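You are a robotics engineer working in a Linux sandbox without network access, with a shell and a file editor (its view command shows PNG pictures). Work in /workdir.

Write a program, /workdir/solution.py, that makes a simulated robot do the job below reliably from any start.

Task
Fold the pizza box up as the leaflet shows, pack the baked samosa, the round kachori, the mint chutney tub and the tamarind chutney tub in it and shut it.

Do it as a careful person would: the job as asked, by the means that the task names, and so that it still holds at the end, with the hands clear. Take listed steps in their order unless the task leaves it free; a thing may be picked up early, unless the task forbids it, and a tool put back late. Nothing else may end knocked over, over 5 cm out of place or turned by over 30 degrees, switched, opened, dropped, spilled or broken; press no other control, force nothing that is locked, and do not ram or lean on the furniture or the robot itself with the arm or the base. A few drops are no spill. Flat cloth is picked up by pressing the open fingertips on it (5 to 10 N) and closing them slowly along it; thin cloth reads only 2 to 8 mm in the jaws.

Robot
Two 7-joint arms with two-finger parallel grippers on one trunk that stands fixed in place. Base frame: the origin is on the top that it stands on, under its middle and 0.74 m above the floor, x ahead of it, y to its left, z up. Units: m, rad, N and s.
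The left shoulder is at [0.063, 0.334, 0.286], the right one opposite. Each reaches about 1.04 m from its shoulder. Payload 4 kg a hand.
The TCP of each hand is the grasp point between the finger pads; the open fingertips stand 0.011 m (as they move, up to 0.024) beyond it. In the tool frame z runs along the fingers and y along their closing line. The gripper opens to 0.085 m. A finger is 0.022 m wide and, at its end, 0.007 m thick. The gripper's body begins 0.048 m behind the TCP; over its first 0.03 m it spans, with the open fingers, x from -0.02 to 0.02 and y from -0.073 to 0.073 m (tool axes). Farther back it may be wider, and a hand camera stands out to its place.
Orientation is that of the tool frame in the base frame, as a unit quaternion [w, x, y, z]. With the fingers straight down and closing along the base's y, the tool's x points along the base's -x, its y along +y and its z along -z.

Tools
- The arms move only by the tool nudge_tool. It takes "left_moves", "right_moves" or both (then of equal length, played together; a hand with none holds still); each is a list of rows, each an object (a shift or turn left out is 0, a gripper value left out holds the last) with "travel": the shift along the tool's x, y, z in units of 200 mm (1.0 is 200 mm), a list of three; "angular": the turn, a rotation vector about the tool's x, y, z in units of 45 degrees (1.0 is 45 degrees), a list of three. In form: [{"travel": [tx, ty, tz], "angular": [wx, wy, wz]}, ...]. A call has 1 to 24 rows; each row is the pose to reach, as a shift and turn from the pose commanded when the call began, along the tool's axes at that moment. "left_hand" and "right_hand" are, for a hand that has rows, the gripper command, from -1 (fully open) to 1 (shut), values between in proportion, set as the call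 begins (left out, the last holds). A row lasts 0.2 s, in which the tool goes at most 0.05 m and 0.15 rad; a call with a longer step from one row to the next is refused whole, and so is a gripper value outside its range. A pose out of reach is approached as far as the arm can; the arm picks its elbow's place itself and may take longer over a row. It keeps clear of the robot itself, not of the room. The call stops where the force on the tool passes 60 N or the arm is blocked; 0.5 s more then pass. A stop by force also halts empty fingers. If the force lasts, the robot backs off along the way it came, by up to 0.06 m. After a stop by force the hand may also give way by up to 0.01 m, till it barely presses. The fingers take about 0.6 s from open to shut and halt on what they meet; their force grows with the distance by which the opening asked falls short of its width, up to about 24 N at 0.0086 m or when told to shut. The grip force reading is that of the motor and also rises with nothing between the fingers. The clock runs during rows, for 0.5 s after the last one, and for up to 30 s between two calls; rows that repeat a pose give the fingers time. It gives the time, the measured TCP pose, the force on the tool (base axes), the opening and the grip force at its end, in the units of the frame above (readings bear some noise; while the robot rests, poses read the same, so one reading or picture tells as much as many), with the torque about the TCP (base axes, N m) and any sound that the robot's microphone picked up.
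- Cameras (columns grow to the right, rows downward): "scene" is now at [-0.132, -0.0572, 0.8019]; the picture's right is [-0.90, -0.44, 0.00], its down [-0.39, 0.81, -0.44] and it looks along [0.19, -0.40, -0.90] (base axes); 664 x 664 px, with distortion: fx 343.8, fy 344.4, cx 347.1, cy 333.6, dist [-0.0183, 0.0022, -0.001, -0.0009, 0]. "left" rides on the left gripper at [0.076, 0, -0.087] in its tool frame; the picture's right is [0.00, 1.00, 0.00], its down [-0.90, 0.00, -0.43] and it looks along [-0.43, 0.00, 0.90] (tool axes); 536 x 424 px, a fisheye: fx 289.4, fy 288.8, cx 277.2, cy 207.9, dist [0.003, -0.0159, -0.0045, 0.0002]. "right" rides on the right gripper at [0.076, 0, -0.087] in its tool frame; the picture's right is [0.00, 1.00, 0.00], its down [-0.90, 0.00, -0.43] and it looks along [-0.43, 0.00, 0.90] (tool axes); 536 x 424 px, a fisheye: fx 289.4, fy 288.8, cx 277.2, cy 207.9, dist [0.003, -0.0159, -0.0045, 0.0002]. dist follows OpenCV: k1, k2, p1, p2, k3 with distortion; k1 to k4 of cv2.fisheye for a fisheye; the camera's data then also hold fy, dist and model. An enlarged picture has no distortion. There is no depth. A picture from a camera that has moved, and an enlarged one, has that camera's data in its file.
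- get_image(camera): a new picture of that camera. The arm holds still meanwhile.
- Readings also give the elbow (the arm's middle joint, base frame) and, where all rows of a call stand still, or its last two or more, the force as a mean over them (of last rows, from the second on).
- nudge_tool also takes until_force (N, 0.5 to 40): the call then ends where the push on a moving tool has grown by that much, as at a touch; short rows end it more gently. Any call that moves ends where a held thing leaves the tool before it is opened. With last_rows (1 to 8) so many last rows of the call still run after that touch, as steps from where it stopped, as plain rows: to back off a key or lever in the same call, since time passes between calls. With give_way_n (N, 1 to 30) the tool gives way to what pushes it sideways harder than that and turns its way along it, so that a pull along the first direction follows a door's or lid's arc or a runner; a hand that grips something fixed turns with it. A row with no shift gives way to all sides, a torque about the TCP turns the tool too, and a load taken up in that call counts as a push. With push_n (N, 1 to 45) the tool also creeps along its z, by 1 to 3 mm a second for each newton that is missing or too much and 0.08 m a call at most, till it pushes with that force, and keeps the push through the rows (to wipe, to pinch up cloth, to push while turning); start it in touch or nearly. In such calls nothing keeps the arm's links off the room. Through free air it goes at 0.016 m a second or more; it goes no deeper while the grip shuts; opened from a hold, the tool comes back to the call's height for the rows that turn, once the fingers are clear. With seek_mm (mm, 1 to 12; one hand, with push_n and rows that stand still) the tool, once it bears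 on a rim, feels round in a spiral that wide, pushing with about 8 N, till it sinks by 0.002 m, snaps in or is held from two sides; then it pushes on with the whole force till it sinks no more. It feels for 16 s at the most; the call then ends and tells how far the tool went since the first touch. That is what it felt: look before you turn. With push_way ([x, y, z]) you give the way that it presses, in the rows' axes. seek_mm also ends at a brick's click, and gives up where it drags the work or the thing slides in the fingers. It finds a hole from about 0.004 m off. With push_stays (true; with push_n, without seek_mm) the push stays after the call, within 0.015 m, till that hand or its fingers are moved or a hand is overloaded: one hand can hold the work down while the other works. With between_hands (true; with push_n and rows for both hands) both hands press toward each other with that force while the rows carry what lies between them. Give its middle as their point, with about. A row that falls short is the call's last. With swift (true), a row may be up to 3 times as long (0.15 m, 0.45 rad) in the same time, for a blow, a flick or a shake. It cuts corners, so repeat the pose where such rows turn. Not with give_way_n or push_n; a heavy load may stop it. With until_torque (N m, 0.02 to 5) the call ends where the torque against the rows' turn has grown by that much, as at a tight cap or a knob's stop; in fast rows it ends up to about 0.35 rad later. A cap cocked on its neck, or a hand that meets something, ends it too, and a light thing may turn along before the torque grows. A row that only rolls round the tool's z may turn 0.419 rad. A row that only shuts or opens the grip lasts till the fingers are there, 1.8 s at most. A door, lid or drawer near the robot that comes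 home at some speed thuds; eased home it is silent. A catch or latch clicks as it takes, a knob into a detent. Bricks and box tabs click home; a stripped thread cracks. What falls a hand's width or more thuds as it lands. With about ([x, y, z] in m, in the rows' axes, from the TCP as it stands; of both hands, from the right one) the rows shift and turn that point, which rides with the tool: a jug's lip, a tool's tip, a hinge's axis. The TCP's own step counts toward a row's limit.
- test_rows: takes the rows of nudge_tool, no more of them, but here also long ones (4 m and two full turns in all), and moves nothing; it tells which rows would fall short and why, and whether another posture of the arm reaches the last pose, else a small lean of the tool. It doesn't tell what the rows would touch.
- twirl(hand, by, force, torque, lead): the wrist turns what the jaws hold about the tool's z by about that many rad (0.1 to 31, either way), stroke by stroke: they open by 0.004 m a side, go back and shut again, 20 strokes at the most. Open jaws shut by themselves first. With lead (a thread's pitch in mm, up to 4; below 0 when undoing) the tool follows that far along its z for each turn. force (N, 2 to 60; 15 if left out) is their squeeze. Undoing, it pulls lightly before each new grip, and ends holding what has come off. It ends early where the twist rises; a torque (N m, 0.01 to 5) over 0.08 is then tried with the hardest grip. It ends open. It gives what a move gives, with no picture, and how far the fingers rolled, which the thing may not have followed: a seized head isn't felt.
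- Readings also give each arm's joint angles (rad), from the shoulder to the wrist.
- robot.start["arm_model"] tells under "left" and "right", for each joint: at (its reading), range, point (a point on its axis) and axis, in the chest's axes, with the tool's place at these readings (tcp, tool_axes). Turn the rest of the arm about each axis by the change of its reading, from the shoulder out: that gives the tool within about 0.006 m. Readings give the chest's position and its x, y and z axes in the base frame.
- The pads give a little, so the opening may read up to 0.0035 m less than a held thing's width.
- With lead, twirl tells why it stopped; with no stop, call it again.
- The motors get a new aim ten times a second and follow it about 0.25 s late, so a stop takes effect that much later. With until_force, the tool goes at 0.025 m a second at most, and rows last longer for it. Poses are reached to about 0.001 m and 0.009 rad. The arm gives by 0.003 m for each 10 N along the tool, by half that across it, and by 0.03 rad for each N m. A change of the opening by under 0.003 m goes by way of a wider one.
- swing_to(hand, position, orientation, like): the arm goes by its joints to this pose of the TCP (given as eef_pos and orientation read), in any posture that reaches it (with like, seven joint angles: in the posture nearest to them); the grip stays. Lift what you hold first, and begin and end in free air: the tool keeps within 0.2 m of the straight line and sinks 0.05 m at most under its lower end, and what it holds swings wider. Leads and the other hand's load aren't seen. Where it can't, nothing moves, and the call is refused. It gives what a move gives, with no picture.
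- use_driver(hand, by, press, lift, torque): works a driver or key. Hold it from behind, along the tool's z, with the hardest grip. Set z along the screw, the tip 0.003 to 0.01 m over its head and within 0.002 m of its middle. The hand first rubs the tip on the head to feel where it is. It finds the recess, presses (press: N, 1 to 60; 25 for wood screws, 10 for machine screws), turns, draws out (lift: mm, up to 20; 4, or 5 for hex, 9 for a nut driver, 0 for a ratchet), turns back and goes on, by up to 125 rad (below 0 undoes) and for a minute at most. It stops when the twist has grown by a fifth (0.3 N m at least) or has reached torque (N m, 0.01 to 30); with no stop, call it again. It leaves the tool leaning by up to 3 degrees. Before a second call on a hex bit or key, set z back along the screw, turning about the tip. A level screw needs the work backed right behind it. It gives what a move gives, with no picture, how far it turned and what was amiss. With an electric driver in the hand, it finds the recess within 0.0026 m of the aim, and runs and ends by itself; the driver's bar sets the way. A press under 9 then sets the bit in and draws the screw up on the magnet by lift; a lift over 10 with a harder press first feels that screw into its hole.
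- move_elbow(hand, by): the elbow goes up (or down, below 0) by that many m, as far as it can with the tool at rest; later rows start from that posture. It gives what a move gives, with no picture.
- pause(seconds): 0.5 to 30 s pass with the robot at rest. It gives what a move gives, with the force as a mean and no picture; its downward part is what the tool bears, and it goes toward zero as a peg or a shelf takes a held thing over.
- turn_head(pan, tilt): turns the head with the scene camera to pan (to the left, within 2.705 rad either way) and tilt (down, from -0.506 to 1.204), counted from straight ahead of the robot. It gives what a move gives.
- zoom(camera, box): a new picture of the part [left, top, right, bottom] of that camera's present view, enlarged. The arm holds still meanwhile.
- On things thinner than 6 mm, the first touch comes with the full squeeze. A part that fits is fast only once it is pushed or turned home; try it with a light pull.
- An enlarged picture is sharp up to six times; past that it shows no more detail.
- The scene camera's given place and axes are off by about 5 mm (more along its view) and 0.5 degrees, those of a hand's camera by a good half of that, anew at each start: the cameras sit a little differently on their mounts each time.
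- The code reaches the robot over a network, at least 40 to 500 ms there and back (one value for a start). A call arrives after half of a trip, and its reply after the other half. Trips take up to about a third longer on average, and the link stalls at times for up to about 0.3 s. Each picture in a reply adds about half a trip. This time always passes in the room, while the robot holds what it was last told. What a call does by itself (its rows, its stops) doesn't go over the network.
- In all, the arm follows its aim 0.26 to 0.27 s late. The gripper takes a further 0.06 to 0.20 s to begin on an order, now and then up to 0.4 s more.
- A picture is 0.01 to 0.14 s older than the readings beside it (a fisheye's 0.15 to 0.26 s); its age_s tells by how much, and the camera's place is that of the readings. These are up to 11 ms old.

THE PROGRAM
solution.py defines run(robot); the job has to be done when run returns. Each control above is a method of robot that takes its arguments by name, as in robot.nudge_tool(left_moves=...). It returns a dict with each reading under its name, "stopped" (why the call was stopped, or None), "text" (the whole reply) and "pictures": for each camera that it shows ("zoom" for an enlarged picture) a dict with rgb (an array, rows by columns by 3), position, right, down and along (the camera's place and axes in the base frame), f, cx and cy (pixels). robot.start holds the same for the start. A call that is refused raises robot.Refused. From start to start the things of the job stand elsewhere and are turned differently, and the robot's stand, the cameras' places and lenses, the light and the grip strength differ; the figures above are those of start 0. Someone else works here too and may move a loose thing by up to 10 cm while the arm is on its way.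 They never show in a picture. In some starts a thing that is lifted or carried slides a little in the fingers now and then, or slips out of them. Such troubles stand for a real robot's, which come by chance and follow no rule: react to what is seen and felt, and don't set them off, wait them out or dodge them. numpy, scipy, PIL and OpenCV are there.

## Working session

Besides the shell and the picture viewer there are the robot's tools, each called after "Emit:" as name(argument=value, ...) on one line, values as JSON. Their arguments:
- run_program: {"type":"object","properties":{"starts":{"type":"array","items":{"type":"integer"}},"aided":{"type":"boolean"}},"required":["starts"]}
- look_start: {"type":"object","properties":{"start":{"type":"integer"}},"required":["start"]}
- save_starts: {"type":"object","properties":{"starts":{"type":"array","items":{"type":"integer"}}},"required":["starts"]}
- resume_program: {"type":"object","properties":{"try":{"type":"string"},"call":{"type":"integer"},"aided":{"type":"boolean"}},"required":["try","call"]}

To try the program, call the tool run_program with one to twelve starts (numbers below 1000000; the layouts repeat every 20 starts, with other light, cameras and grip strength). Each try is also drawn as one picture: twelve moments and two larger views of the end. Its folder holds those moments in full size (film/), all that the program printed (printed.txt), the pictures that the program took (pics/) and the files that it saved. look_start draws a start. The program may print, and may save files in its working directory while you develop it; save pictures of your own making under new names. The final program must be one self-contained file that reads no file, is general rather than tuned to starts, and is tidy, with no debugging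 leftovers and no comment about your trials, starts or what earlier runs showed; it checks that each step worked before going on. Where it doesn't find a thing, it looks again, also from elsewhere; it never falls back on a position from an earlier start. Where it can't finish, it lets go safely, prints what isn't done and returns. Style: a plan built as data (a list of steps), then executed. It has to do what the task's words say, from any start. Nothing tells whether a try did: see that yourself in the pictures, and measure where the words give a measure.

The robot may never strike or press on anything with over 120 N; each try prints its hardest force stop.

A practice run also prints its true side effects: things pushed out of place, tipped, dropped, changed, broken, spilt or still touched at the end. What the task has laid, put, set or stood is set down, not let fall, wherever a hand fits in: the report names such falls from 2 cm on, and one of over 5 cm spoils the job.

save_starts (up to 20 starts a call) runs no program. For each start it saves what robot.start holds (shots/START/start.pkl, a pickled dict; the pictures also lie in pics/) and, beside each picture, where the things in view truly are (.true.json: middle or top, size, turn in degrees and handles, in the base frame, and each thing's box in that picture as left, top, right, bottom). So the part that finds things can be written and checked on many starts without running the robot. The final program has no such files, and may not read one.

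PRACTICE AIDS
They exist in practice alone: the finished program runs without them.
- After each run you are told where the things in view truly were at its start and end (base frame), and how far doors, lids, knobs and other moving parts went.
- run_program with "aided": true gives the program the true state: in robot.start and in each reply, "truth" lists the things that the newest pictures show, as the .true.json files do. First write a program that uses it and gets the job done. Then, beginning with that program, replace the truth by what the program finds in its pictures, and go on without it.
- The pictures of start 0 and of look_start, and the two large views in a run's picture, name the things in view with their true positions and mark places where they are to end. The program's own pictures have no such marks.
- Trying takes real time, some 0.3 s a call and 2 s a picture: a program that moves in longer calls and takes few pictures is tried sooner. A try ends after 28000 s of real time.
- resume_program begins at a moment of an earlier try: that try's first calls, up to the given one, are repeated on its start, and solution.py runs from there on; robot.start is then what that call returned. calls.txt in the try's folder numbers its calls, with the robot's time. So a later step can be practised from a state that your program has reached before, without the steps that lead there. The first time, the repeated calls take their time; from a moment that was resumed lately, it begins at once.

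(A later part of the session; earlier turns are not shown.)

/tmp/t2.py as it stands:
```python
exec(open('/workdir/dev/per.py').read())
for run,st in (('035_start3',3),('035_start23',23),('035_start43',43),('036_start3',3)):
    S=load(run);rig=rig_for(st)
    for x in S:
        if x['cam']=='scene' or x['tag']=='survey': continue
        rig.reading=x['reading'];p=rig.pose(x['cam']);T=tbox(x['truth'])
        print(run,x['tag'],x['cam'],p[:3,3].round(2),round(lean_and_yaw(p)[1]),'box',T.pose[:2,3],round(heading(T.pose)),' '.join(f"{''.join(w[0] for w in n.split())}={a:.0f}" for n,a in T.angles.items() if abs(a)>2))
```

```bash
cd /workdir/dev/src; cat 30_photo.py 40_scene.py
```

```text
# ---------------------------------------------------------------- pictures

def circle(count):
    angles = np.linspace(0, 360, count, endpoint=False)
    return np.c_[cos(angles), sin(angles)]


def nudged(values):
    """The pose that six small numbers stand for: a shift and a rotation vector."""
    return frame(turn_of(values[3:]), values[:3])


def paint(mask, polygons):
    for corners in polygons:
        cv2.fillPoly(mask, [np.round(np.clip(corners, -2000, 2000) * 8).astype(np.int32)], 1, shift=3)
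    return mask


class Photo:
    """A picture with its geometry. Its colours are told by how they differ from the counter's grey."""

    def __init__(self, picture, camera, robot, fix):
        self.camera, self.fix, self.rgb = camera, fix, picture["rgb"].astype(np.float32) + 4
        self.mount = frame(np.array([picture[axis] for axis in ("right", "down", "along")]).T, picture["position"])
        self.focal, self.centre = np.array([picture["f"], picture["fy"]]), np.array([picture["cx"], picture["cy"]])
        self.bend, self.fisheye = picture["dist"], picture["model"] == "fisheye"
        self.open = ~self.cover(robot + (0, 0, 0, 0.005))

    def project(self, points, fix=None):
        seen, k = place(inv(self.mount @ nudged(self.fix if fix is None else fix)), points), self.bend
        if self.fisheye:
            angle = np.arctan2(norm(seen[..., :2], axis=-1), seen[..., 2])
            scale = angle * np.polyval(np.r_[k[::-1], 1], np.minimum(angle, 1.3) ** 2)
            return self.centre + self.focal * unit(seen[..., :2]) * scale[..., None]
        flat = seen[..., :2] / np.maximum(seen[..., 2:], 1e-3)
        square = np.minimum((flat ** 2).sum(-1, keepdims=True), 3)
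        slant = np.array([k[3], k[2]])
        scale = np.polyval([k[4], k[1], k[0], 1], square) + 2 * np.clip(flat @ slant, -0.01, 0.01)[..., None]
        return self.centre + self.focal * (flat * scale + slant * square)

    def cover(self, balls):
        """The pixels that these balls cover."""
        rays = balls[:, :3] - self.mount[:3, 3]
        ratio = balls[:, 3] / norm(rays, axis=1)
        ahead = (ratio < 0.8) & (unit(rays) @ self.mount[:3, 2] > 0.2)
        rays, spread = unit(rays[ahead]), np.tan(np.arcsin(ratio[ahead]))
        across = unit(np.cross(rays, self.mount[:3, 1]))
        rims = rays[:, None] + spread[:, None, None] * circle(14) @ np.stack([across, np.cross(rays, across)], 1)
        return paint(np.zeros(self.rgb.shape[:2], np.uint8), self.project(self.mount[:3, 3] + rims)) > 0

    def sample(self, layer, pixels):
        """The layer's values at these pixels; 0 outside the picture."""
        spots = np.clip(pixels, -9, 9999).astype(np.float32).reshape(-1, 2)
        rows = np.resize(spots, (len(spots) // 1024 + 1, 1024, 2))
        values = cv2.remap(np.float32(layer), rows, None, cv2.INTER_LINEAR)
        return values.reshape((-1,) + layer.shape[2:])[:len(spots)].reshape(pixels.shape[:-1] + layer.shape[2:])

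    def at(self, points, *layers):
        pixels = self.project(points)
        return [self.sample(getattr(self, layer), pixels) for layer in layers]

    def develop(self, grey):
        """Work out the colour layers, given the counter's colour in this camera."""
        self.chroma = (self.rgb / grey) @ np.float32([1, 0, -1])
        red, green, blue = np.log(cv2.GaussianBlur(self.rgb, (0, 0), 0.8) / np.float32(grey)).transpose(2, 0, 1)
        self.warmth, self.green, self.light = red - blue, green - (red + blue) / 2, (red + green + blue) / 3
        self.open &= self.light > -1.5
        neutral = self.open & (np.abs(self.green) < 0.07) & (self.warmth > -0.07)
        self.counter = neutral & (self.warmth < 0.045) & (np.abs(self.light + 0.15) < 0.5)
        self.dull = neutral & (self.warmth < 0.22) & (self.light < 0.25)
        self.plain = self.open & (self.warmth < 0.22)
        self.card = self.open & ~self.plain & (self.warmth < 1.0) & (np.abs(self.green - 0.15 * self.warmth) < 0.08)
        self.pastry = self.open & (self.warmth > 0.66) & (np.abs(self.green - 0.2 * self.warmth) < 0.11)
        self.evidence = self.card.astype(np.int8) - self.plain
        return self


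# ---------------------------------------------------------------- fitting the box to pictures

def rim_of(outline, spacing):
    """Points round an outline (x, y, 0), and the direction of the outline at each."""
    points, tangents = [], []
    for start, end in zip(outline, np.roll(outline, -1, 0)):
        count = int(np.ceil(norm(end - start) / spacing))
        points += [np.r_[start + (end - start) * i / count, 0] for i in range(count)]
        tangents += [np.r_[unit(end - start), 0]] * count
    return np.array(points), np.array(tangents)


BORDERS = [rim_of(panel.outline, 0.03)[0] for panel in PANELS.values()]
RIMS = [rim_of(panel.outline, 0.006) for panel in PANELS.values()]
RIM_PANEL = np.concatenate([[i] * len(points) for i, (points, _) in enumerate(RIMS)])
RIM_POINT, RIM_TANGENT = map(np.concatenate, zip(*RIMS))


def on_panels(box, panels, points):
    poses = np.array(list(box.panels().values()))[panels]
    return np.einsum("nij,...nj->...ni", poses[:, :3, :3], points) + poses[:, :3, 3]


def silhouette(photo, box, faces=(0,)):
    corners = [place(pose, border + (0, 0, z)) for pose, border in zip(box.panels().values(), BORDERS) for z in faces]
    polygons = np.split(photo.project(np.concatenate(corners)), np.cumsum([len(c) for c in corners])[:-1])
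    return paint(np.zeros(photo.rgb.shape[:2], np.uint8), polygons)


def overlap(photos, box):
    """Pixels of card less pixels of background that the box would cover."""
    return sum(int((silhouette(photo, box) * photo.evidence).sum()) for photo in photos)


def find_edges(photo, box, reach):
    """Match the box's outline with edges within reach pixels of it.

    Returns the matched points (panel, place on it), their pixels and normals, and how many were sought.
    """
    sides = RIM_POINT + RIM_TANGENT * 0.002 + np.array([[(0, 0, -CARD / 2)], [(0, 0, CARD / 2)]])
    faces = photo.project(on_panels(box, RIM_PANEL, sides))
    along = unit(photo.project(on_panels(box, RIM_PANEL, sides[0] + RIM_TANGENT * 0.001)) - faces[0])
    normals = np.r_[along[:, ::-1] * (1, -1), along[:, ::-1] * (-1, 1)]
    index = np.tile(np.arange(len(along)), 2)
    face = np.argmax((faces[:, index] * normals).sum(-1), axis=0)
    pixels, covered = faces[face, index], silhouette(photo, box, (-CARD / 2, CARD / 2))
    outer = np.flatnonzero((photo.sample(covered, pixels + normals * np.array([[[2.0]], [[5.0]]])).max(0) < 0.3)
                           & (photo.sample(photo.open, pixels + normals * np.array([[[-3.0]], [[4.0]]])).min(0) > 0.9))
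    steps = np.arange(-reach - 1, reach + 1.1, 0.5)
    lines = pixels[outer, None] + normals[outer, None] * steps[:, None]
    out = normals[outer, None]
    drop = photo.sample(photo.chroma, lines - out) - photo.sample(photo.chroma, lines + out)
    valid = (photo.sample(photo.card, lines - 2 * out) > 0.5) & (photo.sample(photo.plain, lines + 3 * out) > 0.5)
    best = np.argmax(np.where(valid, drop, 0)[:, 2:-2], axis=1) + 2
    rows = np.arange(len(outer))
    near = np.maximum(drop[rows[:, None], best[:, None] + np.arange(-2, 3)], 1e-6) ** 2
    offset = steps[best] + near @ np.arange(-1, 1.1, 0.5) / near.sum(1)
    good = valid[rows, best] & (drop[rows, best] > 0.04)
    hits = outer[good]
    return (RIM_PANEL[index[hits]], sides[face[hits], index[hits]],
            pixels[hits] + normals[hits] * offset[good, None], normals[hits], len(outer))


def refine(photos, box, loose, calibrate=False):
    """Fit the box's place and the loose creases (name: doubt in degrees) to its outline in the photos.

    With calibrate, the cameras' mounts are fitted as well.
    """
    fixes = {photo.camera: photo.fix for photo in photos} if calibrate else {}
    doubts = np.r_[0.05, 0.05, 20, list(loose.values()), ([0.003] * 3 + [0.005] * 3) * len(fixes)]

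    def unpack(values):
        values = values * doubts
        angles = {name: box.angles[name] + change for name, change in zip(loose, values[3:])}
        mounts = dict(zip(fixes, values[3 + len(loose):].reshape(-1, 6)))
        return Box(box.pose @ shift(*values[:2]) @ rz(values[2]), {**box.angles, **angles}), mounts

    def misfit(values, matches):
        trial, mounts = unpack(values)
        misses = [((photo.project(on_panels(trial, panels, points), mounts.get(photo.camera)) - pixels) * normals).sum(1)
                  for photo, (panels, points, pixels, normals, _) in zip(photos, matches)]
        return np.concatenate(misses)

    values = np.zeros(len(doubts))
    for reach, slack in ((10, 3), (6, 1.5), (3, 0.7)):
        matches = [find_edges(photo, unpack(values)[0], reach) for photo in photos]
        for _ in range(3):
            misses = misfit(values, matches)
            slopes = np.array([misfit(values + step, matches) - misses for step in 1e-3 * np.eye(len(values))]) / 1e-3
            weighted = slopes / (1 + (misses / slack) ** 2)
            values = values - np.linalg.solve(weighted @ slopes.T + np.eye(len(values)), weighted @ misses + values)
        for camera, mount in unpack(values)[1].items():
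            fixes[camera][:] = mount
    return unpack(values)[0]


def agreement(photos, box, reach=3):
    """The share of the box's outline that the photos show where it should be."""
    matches = [find_edges(photo, box, reach) for photo in photos]
    return sum(len(match[0]) for match in matches) / max(sum(match[-1] for match in matches), 1)


def slide_to_fit(photos, box, stride):
    """Shift and turn the box, in ever smaller strides, to where it covers the most card."""
    best = overlap(photos, box)
    while stride > 0.003:
        moves = [move for s in (stride, -stride) for move in (shift(x=s), shift(y=s), shift(y=0.08) @ rz(300 * s) @ shift(y=-0.08))]
        trials = [Box(box.pose @ move, box.angles) for move in moves]
        scores = [overlap(photos, trial) for trial in trials]
        if max(scores) > best:
            best, box = max(scores), trials[np.argmax(scores)]
        else:
            stride /= 2
    return box


# ---------------------------------------------------------------- the snacks

Snack = namedtuple("Snack", "radius height")
SNACKS = {"baked samosa": Snack(0.034, 0.026), "round kachori": Snack(0.028, 0.027),
          "mint chutney tub": Snack(0.024, 0.032), "tamarind chutney tub": Snack(0.024, 0.032)}
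Sighting = namedtuple("Sighting", "name quality pose")
FINE = 0.0015


def level_grid(middle, half, step, z):
    offsets = np.arange(-half, half + step / 2, step)
    return np.stack(np.meshgrid(middle[0] + offsets, middle[1] + offsets, [z], indexing="ij"), -1)[:, :, 0]


def ring_mean(layer, inner, outer):
    radius = norm(level_grid((0, 0), FINE * np.ceil(outer / FINE), FINE, 0), axis=-1)
    ring = (radius >= inner) & (radius <= outer)
    return cv2.filter2D(layer, -1, np.float32(ring / ring.sum()))


def spot_tubs(photo, middle, half):
    """A tub shows a white rim round a green or a dark red top."""
    grid = level_grid(middle, half, FINE, SNACKS["mint chutney tub"].height)
    light, warmth, green, seen = photo.at(grid, "light", "warmth", "green", "open")
    white = np.clip(light, -0.3, 1) - np.abs(warmth) - np.abs(green)
    score = ring_mean(white, 0.020, 0.023) - np.maximum(ring_mean(white, 0.027, 0.031), ring_mean(white, 0.006, 0.016))
    score *= ring_mean(seen, 0, 0.024) > 0.8
    greenness = ring_mean(green, 0.006, 0.016)
    for i, j in np.argwhere((score == ndimage.maximum_filter(score, 21)) & (score > 0.15)):
        name = "mint chutney tub" if greenness[i, j] > 0.12 else "tamarind chutney tub"
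        yield Sighting(name, min(score[i, j] / 0.5, 1), shift(*grid[i, j, :2]))


def spot_pastries(photo, middle, half):
    """A pastry is an orange patch of the right size, round or three-cornered; a corner lies along its x."""
    grid = level_grid(middle, half, FINE, 0.012)
    pastry, warmth, green, seen = photo.at(grid, "pastry", "warmth", "green", "open")
    labels, count = ndimage.label(ndimage.binary_fill_holes(ndimage.binary_opening(pastry > 0.5, iterations=3)))
    cut = ndimage.binary_dilation(seen < 0.5, iterations=2, border_value=1)
    for label in np.flatnonzero(np.abs(np.bincount(labels.ravel()) * FINE ** 2 - 0.0021) < 0.0009):
        patch = labels == label
        centre = grid[patch].mean(0)
        spokes = (grid[patch] - centre) @ (1, 1j, 0)
        oval, corners = [(spokes ** n).sum() / (np.abs(spokes) ** n).sum() for n in (2, 3)]
        hue = np.median(green[patch] / warmth[patch].clip(0.1))
        if cut[patch].any() or abs(oval) > 0.3 or hue > 0.3 or np.abs(spokes).max() > 0.043:
            continue
        name = "baked samosa" if abs(corners) > 0.17 else "round kachori"
        yield Sighting(name, 1 - abs(oval), shift(*centre[:2]) @ rz(np.degrees(np.angle(corners)) / 3))


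def spot_snacks(photos, middle=None, half=0.33):
    """The pose of each snack that the photos agree on, taken from the photo that shows it best."""
    sightings = []
    for photo in photos:
        eye = photo.mount[:3, 3]
        window = eye + photo.mount[:3, 2] * eye[2] * 0.7 if middle is None else middle
        for sighting in itertools.chain(spot_tubs(photo, window, half), spot_pastries(photo, window, half)):
            steepness = unit(eye - sighting.pose[:3, 3])[2]
            sightings.append(sighting._replace(quality=sighting.quality * steepness ** 2))

    def support(one):
        return one.quality + sum(other.quality for other in sightings
                                 if other.name == one.name and norm(other.pose[:2, 3] - one.pose[:2, 3]) < 0.015)

    return {sighting.name: sighting.pose for sighting in sorted(sightings, key=support)}


# ---------------------------------------------------------------- the room

CELL, TALLEST = 0.01, 0.28        # the map's grain, and the height above which nothing stands on the counter
GROUND = level_grid((0.2, -0.05), 1.15, CELL, 0)[45:-45]


def grey_of(photos, points):
    """The counter's colour: the coolest one that is common at these points."""
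    colours = np.concatenate([rgb[seen > 0.99] for rgb, seen in (photo.at(points, "rgb", "open") for photo in photos)])
    warmth = np.log(colours[:, 0] / colours[:, 2])
    return np.median(colours[np.abs(warmth - np.percentile(warmth, 22)) < 0.03], axis=0)


class Scene:
    """What is known of the counter and of the things on it."""

    def __init__(self):
        self.box, self.snacks = None, {}
        self.bare = np.zeros(GROUND.shape[:2], bool)
        self.heights = np.zeros(GROUND.shape[:2])
        self.field = np.ones(GROUND.shape[:2] + (2,))
        self.to_wall, self.wall, self.edge = np.zeros(3), 1.0, -1.0

    def find_counter(self, photos):
        """The counter is a grey strip with the wall along one side and the floor beyond the other."""
        views = np.array([photo.at(GROUND, "counter", "plain", "light", "open") for photo in photos])
        self.bare = ndimage.binary_opening(views[:, 0].max(0) > 0.9, iterations=2)
        near = norm(GROUND, axis=-1) < 0.97
        border = near & ndimage.binary_dilation(ndimage.binary_opening((views[:, 1].max(0) > 0.9) & ~self.bare, iterations=2), iterations=2)
        slopes = np.stack(np.gradient(ndimage.gaussian_filter(np.float32(self.bare), 1)), -1)[border]
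        strips = []
        for across in np.c_[circle(720)[:360], np.zeros(360)]:
            rise = np.bincount(np.int32((GROUND[border] @ across + 1) / CELL), (slopes @ across[:2]) ** 3, 200)
            rise = ndimage.gaussian_filter1d(rise, 1)
            gains = np.tril(np.triu(rise[:, None] - rise, 60), 80)
            low, high = np.unravel_index(np.argmax(gains), gains.shape)
            strips.append((gains.max(), across, (low + 0.5) * CELL - 1, (high + 0.5) * CELL - 1))
        _, across, low, high = max(strips, key=lambda strip: strip[0])
        light = np.where(views[:, 3] > 0.99, views[:, 2], np.nan)
        beyond = [np.nanmedian(light[:, near & (np.abs(GROUND @ across - at) < 0.1)]) for at in (low - 0.15, high + 0.15)]
        self.to_wall, self.wall, self.edge = (across, high, low) if beyond[1] > beyond[0] else (-across, -low, -high)
        self.bare &= (GROUND @ self.to_wall > self.edge) & (GROUND @ self.to_wall < self.wall)

    def find_blank(self, photos):
        card = np.max([photo.at(GROUND, "card")[0] for photo in photos], axis=0) > 0.5
        labels, _ = ndimage.label(ndimage.binary_opening(card & ~self.bare, iterations=6))
        if not labels.any():
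            raise Failed("the box is not in sight")
        points = GROUND[labels == np.argmax(np.bincount(labels.ravel())[1:]) + 1]
        axis = np.linalg.svd(points - points.mean(0), full_matrices=False)[2][0]
        middle = shift(*points.mean(0)) @ rz(np.degrees(np.arctan2(axis[1], axis[0])))
        trials = [slide_to_fit(photos, Box(middle @ rz(turn) @ shift(y=-0.08)), 0.03) for turn in (90, -90)]
        box = refine(photos, max(trials, key=lambda trial: overlap(photos, trial)), {}, calibrate=True)
        if agreement(photos, box) < 0.7:
            raise Failed("the box is not in sight")
        self.box = box

    def carve(self, photos):
        """Map what else stands on the counter: space is empty where a camera sees through it."""
        levels = np.arange(0, TALLEST + CELL, CELL)
        voxels = GROUND[:, :, None] + levels[:, None] * (0, 0, 1)
        empty, seen = voxels @ self.to_wall < self.edge + 2 * CELL, False
        snacks = np.array([np.r_[pose[:2, 3], 0.016, 0.042] for pose in self.snacks.values()]).reshape(-1, 4)
        for photo in photos:
            blank = ndimage.binary_dilation(silhouette(photo, self.box), iterations=4)
            counter = photo.counter | (blank & (photo.card | photo.dull)) | (photo.cover(snacks) & photo.open)
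            eye, pixels = photo.mount[:3, 3], photo.project(voxels)
            on_ground = eye + (voxels - eye) * eye[2] / (eye[2] - voxels[..., 2:])
            floor = on_ground @ self.to_wall < self.edge + 2 * CELL
            for clear, where in ((counter, True), (counter | photo.dull, floor)):
                empty |= where & (photo.sample(ndimage.binary_opening(clear, iterations=2), pixels) > 0.5)
            seen = seen | (photo.sample(photo.open, pixels) > 0.99)
        heights = CELL * np.cumprod(seen & ~empty, axis=2).sum(2)
        self.heights = ndimage.grey_closing(ndimage.grey_opening(heights, 2), 3)
        above = np.arange(0, 0.45, CELL) >= self.heights[..., None]
        self.field = ndimage.distance_transform_edt(above, CELL) - CELL / 2

    def clutter(self, points):
        """How far points are from the wall and from the mapped things."""
        cells = np.moveaxis((points - GROUND[0, 0]) / CELL, -1, 0)
        return np.minimum(ndimage.map_coordinates(self.field, cells, order=1, mode="nearest"),
                          self.wall - points @ self.to_wall)

    def distance(self, points, skip=()):
        """How far points are from everything but the box, the counter and the snacks to skip."""
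        nearest = self.clutter(points)
        for name, pose in self.snacks.items():
            if name not in skip:
                aside = norm(points[..., :2] - pose[:2, 3], axis=-1) - SNACKS[name].radius
                over = points[..., 2] - SNACKS[name].height - pose[2, 3]
                nearest = np.minimum(nearest, np.hypot(aside.clip(0), over.clip(0)) + np.maximum(aside, over).clip(None, 0))
        return nearest
```

```bash
cd /workdir/dev; cat sim.py t2.py t12.py
```

```text
# my own rough MuJoCo model of the card and two floating hands, for trying out strokes
import glob, numpy as np, mujoco, cv2
from scipy.spatial import ConvexHull
S = {}
exec("".join(open(f).read() for f in sorted(glob.glob('/workdir/dev/src/[0-2]*.py'))), S)
globals().update({k: v for k, v in S.items() if not k.startswith('__')})
np.set_printoptions(precision=3, suppress=True, linewidth=200)
def s(v): return " ".join("%.6g" % x for x in np.ravel(v))
def quat(P):
    x, y, z, w = Rotation.from_matrix(P[:3, :3]).as_quat(); return s([w, x, y, z])
NAMES = [n for n in PANELS if n != "floor"]
def brief(n): return "".join(w[0] for w in n.split()) if n != "flap" else "fl"
ITEMS = dict(a=(0.028, 0.0135), b=(0.028, 0.013), c=(0.024, 0.016), d=(0.024, 0.016))
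TAB = .052
SOFT = [.005, .95, .99]
def make(mu, pad_mu, fixed, items, edge):
    assets = []
    def mesh(name, v): assets.append(f'<mesh name="{name}" vertex="{s(v)}"/>'); return f'type="mesh" mesh="{name}"'
    def body(n):
        p = PANELS[n]; v = [(x, y, z) for x, y in p.outline for z in (-CARD / 2, CARD / 2)]
        o = p.outline
        if len(o) == 4 and abs(o[0, 1] - o[1, 1]) < 1e-9: g = f'type="box" pos="{s(list((o.min(0)+o.max(0))/2)+[0])}" size="{s(list((o.max(0)-o.min(0))/2)+[CARD/2])}"'
        else: g = mesh(brief(n), v)
        j = ('' if fixed == 2 else '<freejoint name="box"/>') if n == "floor" else f'<joint name="{n}" axis="0 -1 0" range="-172 172" armature="{2e-5 if "ear" in n else 6e-5}" damping="{.001 if "ear" in n else .004}" solreflimit=".004 1" solreffriction=".004 1" solimpfriction=".99 .999 .001"/>'
        x = ("".join(f'<geom name="tab {k}" type="box" pos="{(TAB+.048)/2} {y} 0" size="{(TAB-.048)/2} .017 .0015" mass="1e-5" contype="4" conaffinity="0" friction="{mu}"/>' for k, y in (("a", .05), ("b", -.05))) if n == "inner wall" else
             f'<geom name="slot plate" type="box" pos="0 {-.0878+.04} 0" size=".08 .04 .0015" mass="1e-5" contype="0" conaffinity="4" friction="{mu}"/>' if n == "floor" else "")
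        j += x
        return (f'<body name="{n}" pos="{s(p.crease[:3,3])}" quat="{quat(p.crease)}">{j}<geom name="{n}" {g} density="{170*(250 if n=="floor" and fixed else 1)}" friction="{mu}" {'contype="0" conaffinity="0"' if fixed == 2 and ("back" in n or "wing" in n or n in ("lid", "flap")) else ""}/>'
                + "".join(body(c) for c in PANELS if PANELS[c].parent == n) + '</body>')
    hands = acts = eq = ""
    for h in HANDS:
        fing = ""
        for sg, t in ((1, "p"), (-1, "m")):
            fol = [(x, sg * y, z) for x in (-.0115, .0115) for y, z in ((.004, -.020), (.009, -.020), (.004, -.040), (.018, -.035), (.012, -.066), (.040, -.046), (.040, -.062))]
            fing += f'''<body name="{h}{t}"><joint name="{h}{t}y" type="slide" axis="0 {sg} 0" armature="1" damping="250"/><joint name="{h}{t}z" type="slide" axis="0 0 1" armature="1"/>
              <geom name="{h}{t}pad" class="h" type="box" size=".011 .00375 .01875" pos="0 {sg*.00375} -.01875" priority="1" friction="{pad_mu}"/>
              <geom name="{h}{t}fol" class="h" {mesh(h+t, fol)}/><geom name="{h}{t}cou" class="h" type="box" size=".0135 .008 .02" pos="0 {sg*.036} -.078"/></body>'''
            acts += f'<position name="{h}{t}y" joint="{h}{t}y" kp="5600" forcerange="-24 24"/><position name="{h}{t}z" joint="{h}{t}z" kp="50000" kv="300"/>'
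        eq += f'<joint joint1="{h}py" joint2="{h}my" solref=".004 1"/>'
        js = "".join(f'<joint name="{h}{i}" type="slide" axis="{s(np.eye(3)[i])}" frictionloss="1.0" armature="3" solimpfriction=".99 .999 .001"/>' for i in range(3)) + "".join(f'<joint name="{h}{3+i}" axis="{s(np.eye(3)[2-i])}" armature=".03"/>' for i in range(3))
        acts += "".join(f'<position name="{h}{i}" joint="{h}{i}" kp="{2100 if i<3 else 33}" kv="{160 if i<3 else 2}"/>' for i in range(6))
        hands += f'''<body name="{h}0" gravcomp="1">{js}<inertial pos="0 0 0" mass=".01" diaginertia="1e-5 1e-5 1e-5"/><body name="{h}" quat="{quat(DOWN)}">
          <geom name="{h}body" class="h" type="box" size=".03 .0375 .04" pos="0 0 -.088"/><geom name="{h}wrist" class="h" type="box" size=".04 .04 .08" pos="0 0 -.2"/>
          <geom name="{h}cam" class="h" type="box" size=".014 .02 .015" pos=".076 0 -.1"/>{fing}</body></body>'''
    food = "".join(f'<body name="{n}" pos="{.035*(1 if i%2 else -1)} {.035*(1 if i//2 else -1)} {z+.0031}"><freejoint/><geom name="{n}" type="box" size="{r*.85} {r*.85} {z}" mass="{items/4}" friction=".6"/></body>' for i, (n, (r, z)) in enumerate(ITEMS.items())) if items else ""
    box = body("floor")
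    return f'''<mujoco><option timestep=".001" integrator="implicitfast" cone="elliptic" impratio="10"/>
    <default><geom solref="{SOFT[0]} 1" solimp="{SOFT[1]} {SOFT[2]} .001"/><default class="h"><geom mass="1e-4" contype="2" conaffinity="1" friction=".5"/></default></default>
    <asset>{"".join(assets)}</asset><worldbody><geom name="table" type="plane" size="1 1 .1" friction=".38" priority="2"/>{box}{food}{hands}</worldbody>
    <contact>{"".join(f'<exclude body1="floor" body2="{n}"/>' for n in PANELS if PANELS[n].parent == "floor")}</contact><equality>{eq}</equality><actuator>{acts}</actuator></mujoco>'''

class Sim:
    def __init__(m_, rest={}, mu=0.5, pad_mu=0.8, fixed=False, items=0, err=0.0, seed=0, My=0.2, band=0.008, now={}, locked=False, edge=None):
        self = m_
        self.m = m = mujoco.MjModel.from_xml_string(make(mu, pad_mu, fixed, items, edge)); self.d = d = mujoco.MjData(m)
        self.rng = np.random.default_rng(seed); self.err = err
        self.J = np.array([m.joint(n).id for n in NAMES]); self.Q = m.jnt_qposadr[self.J]
        self.My = np.array([My / 4 if "ear" in n else My for n in NAMES])
        m.dof_frictionloss[m.jnt_dofadr[self.J]] = band * self.My / 0.2
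        self.rest = np.array([rest.get(n, 0.) for n in NAMES])
        self.peak = np.where(self.rest != 0, np.sign(self.rest) * (abs(self.rest) / .53 + 10), 20.)
        d.qpos[self.Q] = np.radians([now.get(n, r) for n, r in zip(NAMES, self.rest)])
        self.locked = locked; self.aim = {}; self.width = {}; self.film = []; self.t = 0; self.fmax = 0; self.bias = {h: np.zeros(3) for h in HANDS}
        self.A = {h: [m.actuator(f"{h}{i}").id for i in range(6)] for h in HANDS}
        self.HQ = {h: [m.joint(f"{h}{i}").qposadr[0] for i in range(6)] for h in HANDS}
        self.G = {h: [m.actuator(f"{h}{t}").id for t in ("py", "my", "pz", "mz")] for h in HANDS}
        self.GQ = {h: [m.joint(f"{h}{t}").qposadr[0] for t in ("py", "my", "pz", "mz")] for h in HANDS}
        self.put("left", shift(-.5, 0, .5) @ DOWN, 0); self.put("right", shift(.5, 0, .5) @ DOWN, 0)
    def six(self, h, P, near=None):
        e = Rotation.from_matrix(P[:3, :3] @ DOWN[:3, :3]).as_euler("ZYX")
        if near is not None: e[0] = near[3] + (e[0] - near[3] + np.pi) % (2 * np.pi) - np.pi
        return np.r_[P[:3, 3], e]
    def put(self, h, P, w):
        d = self.d; d.qpos[self.HQ[h]] = d.ctrl[self.A[h]] = self.six(h, P); self.aim[h] = P; self.width[h] = w
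        d.qpos[self.GQ[h]] = d.ctrl[self.G[h]] = [w / 2, w / 2, tip_length(w), tip_length(w)]; self.bias[h] = np.zeros(3); self.crease(); mujoco.mj_forward(self.m, d)
    def crease(self):
        m, d = self.m, self.d; a = np.degrees(d.qpos[self.Q])
        k = self.My / np.maximum(abs(self.peak - self.rest), 20)
        fwd = (abs(a) > abs(self.peak)) & (abs(k * (a - self.rest)) > self.My)
        self.peak = np.where(fwd, a, self.peak); self.rest = np.where(fwd, np.sign(a) * np.minimum(.53 * (abs(a) - 10), abs(a) - 20), self.rest)
        back = ~fwd & (abs(k * (a - self.rest)) > self.My * 1.001)
        self.rest = np.where(back, a - np.sign(a - self.rest) * self.My / k, self.rest)
        m.jnt_stiffness[self.J] = np.degrees(self.My / np.maximum(abs(self.peak - self.rest), 20)); m.qpos_spring[self.Q] = np.radians(self.rest)
        if not self.locked and abs(a[0] - 90) < 6 and abs(a[:3].sum() - 270) < 12:
            tip = place(inv(self.body("floor")) @ self.body("inner wall"), (0.049, 0, 0))
            if abs(tip[1] + .0898) < .002: self.locked = True
        if self.locked: m.jnt_stiffness[self.J[:3]] = 10; m.qpos_spring[self.Q[:3]] = np.pi / 2
    def body(self, n):
        b = self.d.body(n); return frame(b.xmat.reshape(3, 3), b.xpos)
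    def pose(self, h): return self.body(h)
    def opening(self, h): return self.d.qpos[self.GQ[h][:2]].sum()
    def force(self, h):
        f = np.zeros(3); c6 = np.zeros(6)
        for i, c in enumerate(self.d.contact):
            for g, sg in ((c.geom1, -1), (c.geom2, 1)):
                if self.m.geom(g).name.startswith(h) and " " not in self.m.geom(g).name:
                    mujoco.mj_contactForce(self.m, self.d, i, c6); f += sg * c.frame.reshape(3, 3).T @ c6[:3]
        return f
    def touching(self, least=1.0):
        out = {}; c6 = np.zeros(6)
        for i, c in enumerate(self.d.contact):
            mujoco.mj_contactForce(self.m, self.d, i, c6); k = "/".join(brief(n) if " " in n else n for n in (self.m.geom(c.geom1).name, self.m.geom(c.geom2).name))
            out[k] = out.get(k, 0) + c6[0]
        return " ".join(f"{k}:{v:.0f}" for k, v in out.items() if v > least)
    @property
    def angles(self): return dict(zip(NAMES, np.degrees(self.d.qpos[self.Q])))
    def box(self): return Box(self.body("floor") @ shift(z=-CARD / 2), self.angles)
    def both(self, paths, widths={}, stride=0.046, after=0.3):
        rows = {h: through(self.aim[h], p, stride) for h, p in paths.items()}; d = self.d
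        self.width.update(widths)
        for h in rows: self.bias[h] = 0.6 * self.bias[h] + 0.8 * self.rng.normal(0, self.err, 3)
        for i in range(max(map(len, rows.values())) + 1):
            a = {h: d.ctrl[self.A[h]].copy() for h in rows}; last = i == max(map(len, rows.values()))
            b = {h: self.six(h, shift(*self.bias[h]) @ r[min(i, len(r) - 1)], a[h]) for h, r in rows.items()}
            n = int(after * 100) if last else 20
            for k in range(n):
                for h in rows: d.ctrl[self.A[h]] = a[h] + (b[h] - a[h]) * (k + 1) / n
                for h in HANDS:
                    w = self.width[h]; g = d.ctrl[self.G[h][0]]; g += np.clip((w / 2 if w > 0 else -.005) - g, -.0007, .0007)
                    o = max(self.opening(h), 0); d.ctrl[self.G[h]] = [max(g, 0) if o < .001 else g] * 2 + [tip_length(o)] * 2
                self.crease(); mujoco.mj_step(self.m, d, 10)
            self.fmax = max([self.fmax] + [norm(self.force(h)) for h in rows])
        for h, r in rows.items(): self.aim[h] = r[-1]
    def go(self, h, poses, width=None, stride=0.046, after=0.3): self.both({h: poses}, {} if width is None else {h: width}, stride, after)
    def text(self, only=None): return " ".join(f"{brief(n)}={a:.0f}" for n, a in self.angles.items() if abs(a) > 1.5 and (only is None or brief(n) in only.split())) + " LOCK" * self.locked
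    def note(self, tag, h=None, only=None):
        print(tag, self.text(only), *(["F", self.force(h).round(1)] if h else []), "|", self.touching()); self.snap(tag)
    def snap(self, tag):
        m, d = self.m, self.d; faces = []
        for g in range(1, m.ngeom):
            if m.geom_type[g] == 6: v = np.array([(x, y, z) for x in (-1, 1) for y in (-1, 1) for z in (-1, 1)]) * m.geom_size[g]
            else: i = m.geom_dataid[g]; v = m.mesh_vert[m.mesh_vertadr[i]:m.mesh_vertadr[i] + m.mesh_vertnum[i]]
            n = m.geom(g).name
            faces.append((v @ d.geom_xmat[g].reshape(3, 3).T + d.geom_xpos[g], (0, 0, 200) if "ear" in n else (0, 150, 0) if "wing" in n else (200, 0, 200) if "side" in n else (0, 90, 160) if n in PANELS else (200, 120, 0) if n.startswith("left") else (60, 60, 60)))
        self.film.append((tag, faces))
    def save(self, views=((90, 0),), centre=(0, 0, .05), span=.3, size=330, cols=4):
        ims = []
        for tag, faces in self.film:
            for az, el in views:
                r, u = np.array([cos(az), sin(az), 0]), np.array([-sin(az) * sin(el), cos(az) * sin(el), cos(el)])
                im = np.full((size, size, 3), 255, np.uint8)
                for v, col in faces:
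                    p = np.c_[(v - centre) @ r, -(v - centre) @ u] / span * size + size / 2
                    cv2.polylines(im, [cv2.convexHull((p * 16).astype(np.int32))], True, col, 1, cv2.LINE_AA, 4)
                cv2.putText(im, str(tag), (3, 12), 0, .45, (0, 0, 0)); im[-1] = im[:, -1] = 128; ims.append(im)
        ims += [ims[0] * 0 + 255] * (-len(ims) % cols)
        cv2.imwrite('/workdir/my/a.png', np.vstack([np.hstack(ims[i:i + cols]) for i in range(0, len(ims), cols)]))
def poker(spot, lean=0, stoop=0, flip=1):
    return (spot @ rx(lean) @ ry(-stoop) @ shift(PAD_HALF, PAD_THICK * np.sign(lean), tip_length(0)) @ rz(90 + 90 * flip) @ DOWN)
def back_face(crease, u, z, width, lean=0, stoop=0, flip=1):
    return (crease @ shift(u, 0, z) @ rx(lean) @ ry(-stoop) @ shift(width / 2 + PAD_THICK, PAD_HALF * np.sign(lean), tip_length(width)) @ rz(90 * flip) @ DOWN)
B0 = Box(np.eye(4))
from sim import *
import sim,sys
FS=("front wall", "wall top", "inner wall")
C=B0.crease("front wall")
def on(angles,along,face=-1):
    b=B0.folded(dict(zip(FS,angles))); return place(inv(C)@b.panels()["inner wall"],(along,0,face*CARD/2))[::2]
def f(u,z,stoop=0): return poker(C@shift(u,0,z),0,stoop)
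def start(side=80,ear=72,**k):
    return Sim(fixed=2,rest={"right side":side,"left side":side,"right front ear":ear,"left front ear":ear,"right back ear":85,"left back ear":85},**k)
O="fw wt iw rs rfe"
def lift(s,edge=.1067,lean=.0055,scrub=20,down=-.003):
    def arc(inward,sink,angles): return [f((edge-inward)*cos(a),max((edge-inward)*sin(a)-sink,down)) for a in angles]
    s.put("right",f(edge+.009,.004),0)
    s.go("right",[f(edge+.009,down)]); s.go("right",[f(edge-.004,down)],stride=.006); s.note("caught","right",O)
    s.go("right",arc(lean,.002,scrub*np.array([0,.2,.45,.7,1])));s.note("scrub","right",O)
    s.go("right",arc(lean,.002,scrub*np.array([1,.65]))+[f(edge+.004,.3*edge*sin(scrub)),f(edge+.005,down)]);s.note("back","right",O)
    s.go("right",[f(edge,down)]+arc(.7*lean,.0045,(0,8,14,21))+arc(.5*lean,.0045,(30,41,53,65)));s.note("lifted","right",O)
if __name__=="__main__":
    s=start(75,70); lift(s)
    strip=lambda *st:[f(*on(a,.035)) for a in st]
    s.go("right",strip((70,10,10),(82,10,10),(92,12,12),(94,26,14),(94,40,14),(92,52,13)));s.note("up","right",O)
    s.go("right",strip((89,63,12),(86,74,11),(86,84,10),(86,84,10)));s.note("over","right",O)
    s.go("right",strip((78,75,8),(68,65,5),(56,54,2),(45,42,0),(38,33,0))+[f(.05,.12)]);s.note("rel","right",O)
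    s.save(centre=(0,-.12,.06),span=.22)
from t2 import *
import sys
H=[(12,90),(-20,92),(-38,82),(-44,64),(-50,46),(-68,36),(-56,18)]
for name,T in dict(flat=[(-39,10),(-8,10)],rise=[(-42,6),(-36,6),(-12,20)],rise2=[(-42,5),(-37,5),(-15,26)],rise3=[(-42,5),(-34,5),(-24,16),(-8,22)],high=[(-42,8),(-36,8),(-24,20),(-8,26)]).items():
  out=[]
  for seed in range(6):
    r=np.random.default_rng(seed); off=r.normal(0,.0015,2)
    s=start(85,82,mu=r.uniform(.55,.75),pad_mu=r.uniform(.55,.75),err=.001,seed=seed,now={"front wall":54,"wall top":14,"inner wall":10})
    s.put("right",f(*on((53,14,10),.04)),0)
    s.go("right",[f(*np.array(p)/1000+off) for p in H],stride=.02); F=[]
    for P in through(s.aim["right"],[f(*np.array(p)/1000+off) for p in T],.002):
        s.go("right",[P],after=.01)
        if s.locked: break
        F.append(s.force("right"))
    F=np.array(F); out.append("%d Fy%2.0f Fz%3.0f u%3.0f"%(s.locked,F[:,1].max(),F[:,2].min(),-(P[1,3]+.0965+.011)*-1000*-1))
  print(name," | ".join(out))
```

```bash
cd /workdir/dev; cat per.py fake.py aid.py x.sh shots.py
```

```text
# offline perception helpers
import sys,glob,pickle,time;sys.path.insert(0,'/workdir/dev')
import numpy as np
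np.set_printoptions(precision=4,suppress=True,linewidth=220)
from shots import load,sheet
import os
src="".join(open(f).read() for f in sorted(glob.glob('/workdir/dev/src/[0-4]*.py')))
exec(src)
SHORT = {"left lid wing": "left wing", "right lid wing": "right wing", "lid flap": "flap"}
def tbox(T):
    b=T["pizza box"]
    return Box(shift(*b["centre"][:2])@rz(b["yaw"]),{SHORT.get(n[10:],n[10:]):t["now"] for n,t in T.items() if n.startswith("pizza box ") and "now" in t})
class R: pass
def rig_for(st):
    r=R();r.start=pickle.load(open(f'/workdir/shots/{st%20}/start.pkl','rb'));return Rig(r)
def photo_of(rig,x,fixes):
    rig.reading=x['reading'];rig.width=x['width']
    return Photo(x['pic'],x['cam'],np.r_[rig.balls('left'),rig.balls('right'),rig.arms['left'].stub,rig.arms['right'].stub],fixes[x['cam']])
def draw(p,box,reach=3):
    o=np.clip(p.rgb-4,0,255).astype(np.uint8);o[~p.open]=o[~p.open]//2+np.uint8([60,0,0])
    o=cv2.resize(o,None,fx=2,fy=2,interpolation=cv2.INTER_LINEAR)
    for pose,b in zip(box.panels().values(),BORDERS):
        cv2.polylines(o,[np.round((p.project(place(pose,b))*2+.5)*8).clip(-3e4,3e4).astype(np.int32)],True,(0,255,255),1,cv2.LINE_AA,shift=3)
    for u in find_edges(p,box,reach)[2]: cv2.circle(o,tuple(np.round(u*2+.5).astype(int)),1,(255,0,0),-1)
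    return o
def err(b,t):
    d=inv(t.pose)@b.pose;return np.r_[d[:2,3]*1000,heading(d)].round(1)

def survey(run,st):
    S=[x for x in load(run) if x['tag'] in('head','survey')];rig=rig_for(st);fixes={c:np.zeros(6) for c in('scene','left','right')}
    P=[photo_of(rig,x,fixes) for x in S];sc=Scene();by={c:[p for p in P if p.camera==c] for c in fixes}
    G={'scene':grey_of(by['scene'],level_grid((0.15,0),0.25,CELL,0))};[p.develop(G['scene']) for p in by['scene']]
    sc.find_counter(by['scene'])
    for c in HANDS:
        G[c]=grey_of(by[c],GROUND[sc.bare]);[p.develop(G[c]) for p in by[c]]
    H=by['left']+by['right']
    sc.find_blank(H);sc.snacks=spot_snacks(H);sc.carve(P)
    return sc,P,S,G,fixes,rig
def mapim(sc,extra=()):
    im=cv2.applyColorMap(np.uint8(sc.heights/0.3*255),cv2.COLORMAP_JET)[...,::-1].copy();im[sc.heights==0]=(90,90,90)
    w=GROUND@sc.to_wall;im[w<sc.edge]=(20,20,20);im[w>sc.wall]=(230,230,230);im=cv2.resize(im,None,fx=3,fy=3,interpolation=cv2.INTER_NEAREST)
    px=lambda p:np.round(((np.asarray(p)[...,:2]-GROUND[0,0,:2])/CELL*3+1))[...,::-1].astype(np.int32)
    for k,b in enumerate([sc.box]+list(extra)):
        for pose,bd in zip(b.panels().values(),BORDERS): cv2.polylines(im,[px(place(pose,bd))],True,(230,190,120) if k==0 else (255,255,255),1)
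    for n,p in sc.snacks.items(): cv2.circle(im,tuple(px(p[:3,3])),8,{'b':(255,120,0),'r':(255,220,0),'m':(0,255,0),'t':(255,0,0)}[n[0]],-1)
    for c in((0.06,0.33),(0.06,-0.33),(-0.03,0)): cv2.circle(im,tuple(px(c)),14,(255,255,255),2)
    return im[::-1,::-1].copy()
# kinematic stand-in for the robot: checks code paths and planning without the simulator
import pickle, json, glob, sys, re
import numpy as np
class Fake:
    class Refused(Exception): pass
    def __init__(s, S, start):
        s.S=S; s.start=pickle.load(open(f'/workdir/shots/{start}/start.pkl','rb')); s.r=dict(s.start); s.rows=0
        s.truth=[t for f in glob.glob(f'/workdir/shots/{start}/pics/*.true.json') for t in json.load(open(f))['things']]
        s.start['truth']=s.truth; s.rig=S['Rig'](s); s.aim=dict(s.rig.aim); s.q={h:s.rig.joints(h) for h in S['HANDS']}
        for h in s.q: s.set(h,s.aim[h])
        s.start=dict(s.r,truth=s.truth)
    def set(s,h,P):
        S=s.S;arm=s.rig.arms[h]
        q,e,m=arm.follow(s.q[h],np.array([[P,P]]));s.q[h]=q[0,-1];s.aim[h]=P
        if m[0,-1]>0.006: print('   fake: miss',h,m[0,-1].round(3),s.q[h].round(2))
        x,y,z,w=S['Rotation'].from_matrix(P[:3,:3]).as_quat()
        s.r.update({h+'_eef_pos':list(P[:3,3]),h+'_orientation':[w,x,y,z],h+'_joint angles':list(s.q[h]),h+'_elbow':list(e[0,-1])})
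    def nudge_tool(s,**k):
        S=s.S;stopped=None
        for h in S['HANDS']:
            rows=k.get(h+'_moves')
            if not rows: continue
            assert len(rows)<=24
            A=s.aim[h];last=A
            if 'until_force' in k: rows=rows[:max(1,int(len(rows)*0.55))];stopped="changed by as much as was asked; row's line"
            for r in rows:
                P=A@S['frame'](S['turn_of'](np.array(r['angular'])*np.pi/4),np.array(r['travel'])*0.2)
                D=np.linalg.inv(last)@P
                assert np.linalg.norm(D[:3,3])<=0.0501 and np.linalg.norm(S['vector_of'](D[:3,:3]))<=0.1501,(D,)
                s.set(h,P);last=P;s.r['time_s']+=0.2
            s.r[h+'_ft_force']=[0,0,30.]
        s.r['time_s']+=0.8
        return dict(s.r,stopped=stopped,text='')
    def move_elbow(s,hand,by):
        arm=s.rig.arms[hand];P=s.aim[hand];q=s.q[hand]
        for i in range(60):
            pose,pts,ax=arm.forward(q[None]);J=np.concatenate([np.cross(ax[0],pose[0,:3,3]-pts[0]),ax[0]],1).T
            n=np.linalg.svd(J)[2][-1];dz=np.cross(ax[0,:3],pts[0,3]-pts[0,:3])[:,2]@n[:3]
            q=arm.follow(q+np.clip(dz*3,-0.05,0.05)*n,np.array([[P]]))[0][0,0]
        s.q[hand]=q;s.set(hand,P);s.r['time_s']+=2
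        return dict(s.r,stopped=None,text='')
    def turn_head(s,**k): return dict(s.r,stopped=None,text='')
    def test_rows(s,**k): return dict(text='')
    def pause(s,seconds): return dict(s.r,stopped=None,text='')
    def get_image(s,camera): return dict(truth=s.truth,pictures={camera:s.start['pictures'][camera]})
if __name__=='__main__':
    src=open('/workdir/solution.py').read().replace('job.scene.box = true_box()','0').replace('force > 0.9 * push','True').replace('< 0.08 / reach','< -99')
    S={};exec(src,S)
    S['Job'].note=lambda *a:None
    for st in sys.argv[1:]:
        S['TRUTH'].clear();f=Fake(S,st);print('start',st)
        try: S['run'](f)
        except S['Failed'] as e: print('FAILED',e)
        print('time',f.r['time_s'])


# ---------------------------------------------------------------- development only
import time
np.set_printoptions(precision=4, suppress=True, linewidth=220)
SHORT = {"left lid wing": "left wing", "right lid wing": "right wing", "lid flap": "flap"}
TRUTH = {}


def absorb(reply):
    for thing in reply.get("truth") or []:
        TRUTH[thing["name"]] = thing


def true_box():
    b = TRUTH["pizza box"]
    return Box(shift(*b["centre"][:2]) @ rz(b["yaw"]),
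               {SHORT.get(n[10:], n[10:]): t["now"] for n, t in TRUTH.items() if n.startswith("pizza box ") and "now" in t})


def brief(name):
    return "".join(word[0] for word in name.split())


def note(self, tag, hand=None, *extra):
    if hand:
        absorb(self.rig.robot.get_image(camera=hand))
    b, t = true_box(), TRUTH["pizza box"]
    text = " ".join(f"{brief(n)}={a:.0f}" for n, a in b.angles.items() if abs(a) > 1.5)
    off = inv(shift(*self.box.pose[:2, 3]) @ rz(heading(self.box.pose))) @ b.pose
    line_ = f"{self.rig.reading['time_s']:.0f}s {tag}: {text} | off {off[:2,3]*1000} {heading(off):.1f} tilt {t['tilt']}"
    if hand:
        line_ += f" F {(b.pose[:3,:3].T @ self.rig.force(hand)).round(1)} H {self.rig.force(OTHER[hand])[2]} w {self.rig.opening(hand)}"
    print(line_, *[np.round(e, 4) for e in extra], self.rig.heard)
    self.rig.heard = ""


Job.note = note
_team = Job.team_up


def team(self, *a, **k):
    t0 = time.process_time()
    r = _team(self, *a, **k)
    p = inv(self.box.pose) @ self.rig.pose(self.holder)
    print("  team", r, "holder", place(p, (0, 0, 0.024)).round(3), (-p[:3, 2]).round(2), "cpu %.1f" % (time.process_time() - t0))
    return r


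Job.team_up = team
_call = Rig.call
COUNT = [0]


def call(self, tool, **k):
    t0 = time.time()
    r = _call(self, tool, **k)
    hand = k.get("hand") or ("left" if "left_moves" in k else "right")
    B = true_box().pose if "pizza box" in TRUTH else np.eye(4)
    p = inv(B) @ self.pose(hand)
    with open("log.txt", "a") as f:
        print(f"{self.reading['time_s']:.1f} rt{time.time()-t0:.1f} {tool[:5]} {hand[0]} n{len(k.get(hand+'_moves',[]))} {k.get('until_force','')}",
              "tip", (1000 * place(p, (0, 0, tip_length(self.opening(hand))))).round(1), "F", (B[:3, :3].T @ self.force(hand)).round(1),
              "O", (B[:3, :3].T @ self.force(OTHER[hand])).round(1), "w", self.opening(hand), "q", self.joints(hand).round(2), (r or "")[:70], file=f)
        extra = [l for l in self.reading["text"].splitlines() if not l.startswith(("left_", "right_", "time_s", "chest", "head"))]
        extra = [l for l in extra if "joints allow" not in l]
        if extra: print("      ", " / ".join(extra)[:400], file=f)
    return r


Rig.call = call

ARM_MODEL = {'left': {'at': [0.47909, 0.54873, 1.05086, 1.37811, -0.47194, 1.47952, -2.59391], 'range': [[-3.05433, 3.05433], [-2.19911, 2.19911], [-3.05433, 3.05433], [0.03491, 2.53073], [-3.05433, 3.05433], [-2.04204, 2.04204], [-3.05433, 3.05433]], 'point': [[0.06, 0.33, -0.1283], [0.0625, 0.3348, 0.0], [0.1628, 0.2899, 0.1795], [0.2629, 0.2343, 0.3562], [0.4429, 0.3373, 0.3343], [0.5331, 0.3921, 0.3247], [0.5332, 0.3919, 0.1572]], 'axis': [[0.0, 0.0, -1.0], [0.4609, 0.8875, 0.0], [0.4628, -0.2404, 0.8532], [-0.4282, 0.7822, 0.4526], [0.8504, 0.5182, -0.0909], [-0.5203, 0.854, -0.0002], [0.0004, 0.0, -1.0]], 'slides': [False, False, False, False, False, False, False], 'tcp': [0.5333, 0.3919, 0.0152], 'tool_axes': [[-1.0, 0.0004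, -0.0004], [0.0004, 1.0, 0.0], [0.0004, 0.0, -1.0]]}, 'right': {'at': [0.74613, 0.37001, -0.05742, 1.53135, 0.02147, 1.24058, 2.3349], 'range': [[-3.05433, 3.05433], [-2.19911, 2.19911], [-3.05433, 3.05433], [0.03491, 2.53073], [-3.05433, 3.05433], [-2.04204, 2.04204], [-3.05433, 3.05433]], 'point': [[0.06, -0.33, -0.1283], [0.0636, -0.3339, 0.0], [0.1238, -0.287, 0.1962], [0.1751, -0.2309, 0.3925], [0.307, -0.0841, 0.3251], [0.3762, -0.0116, 0.2908], [0.3761, -0.0114, 0.1233]], 'axis': [[0.0, 0.0, 1.0], [-0.6788, 0.7343, 0.0], [-0.2655, -0.2454, -0.9323], [-0.7169, 0.6969, 0.0207], [-0.6546, -0.6831, 0.324], [-0.7219, 0.692, 0.0003], [0.0001, -0.0004, 1.0]], 'slides': [False, False, False, False, False, False, False], 'tcp': [0.3761, -0.0114, -0.0188], 'tool_axes': [[-1.0, 0.0002, 0.0001], [0.0002, 1.0, 0.0004], [-0.0001, 0.0004, -1.0]]}}
_init = Rig.__init__


def init(self, robot):
    if "arm_model" not in robot.start:
        robot.start["arm_model"] = ARM_MODEL
        print("resumed")
    _init(self, robot)
    self.width = {hand: min(OPEN, self.opening(hand)) for hand in HANDS}


Rig.__init__ = init
#!/bin/bash
# dev/x.sh files... : experiment build
cd /workdir; cat dev/src/[0-6]*.py "$@" > solution.py; python3 -m py_compile solution.py
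import pickle,sys,numpy as np
from PIL import Image,ImageDraw
def load(run): return pickle.load(open(f'/workdir/runs/{run}/shots.pkl','rb'))
def sheet(ims,cols,S,labels=None,out='/workdir/my/a.png'):
    ims=[Image.fromarray(np.asarray(i,np.uint8)).convert('RGB') for i in ims]
    ims=[i.resize((S,int(S*i.height/i.width))) for i in ims]
    rows=(len(ims)+cols-1)//cols;Hs=[max(i.height for i in ims[r*cols:(r+1)*cols]) for r in range(rows)]
    M=Image.new('RGB',(cols*S,sum(Hs)))
    for k,i in enumerate(ims):
        if labels: ImageDraw.Draw(i).text((3,3),str(labels[k]),fill=(255,255,0))
        M.paste(i,(k%cols*S,sum(Hs[:k//cols])))
    M.save(out)
```

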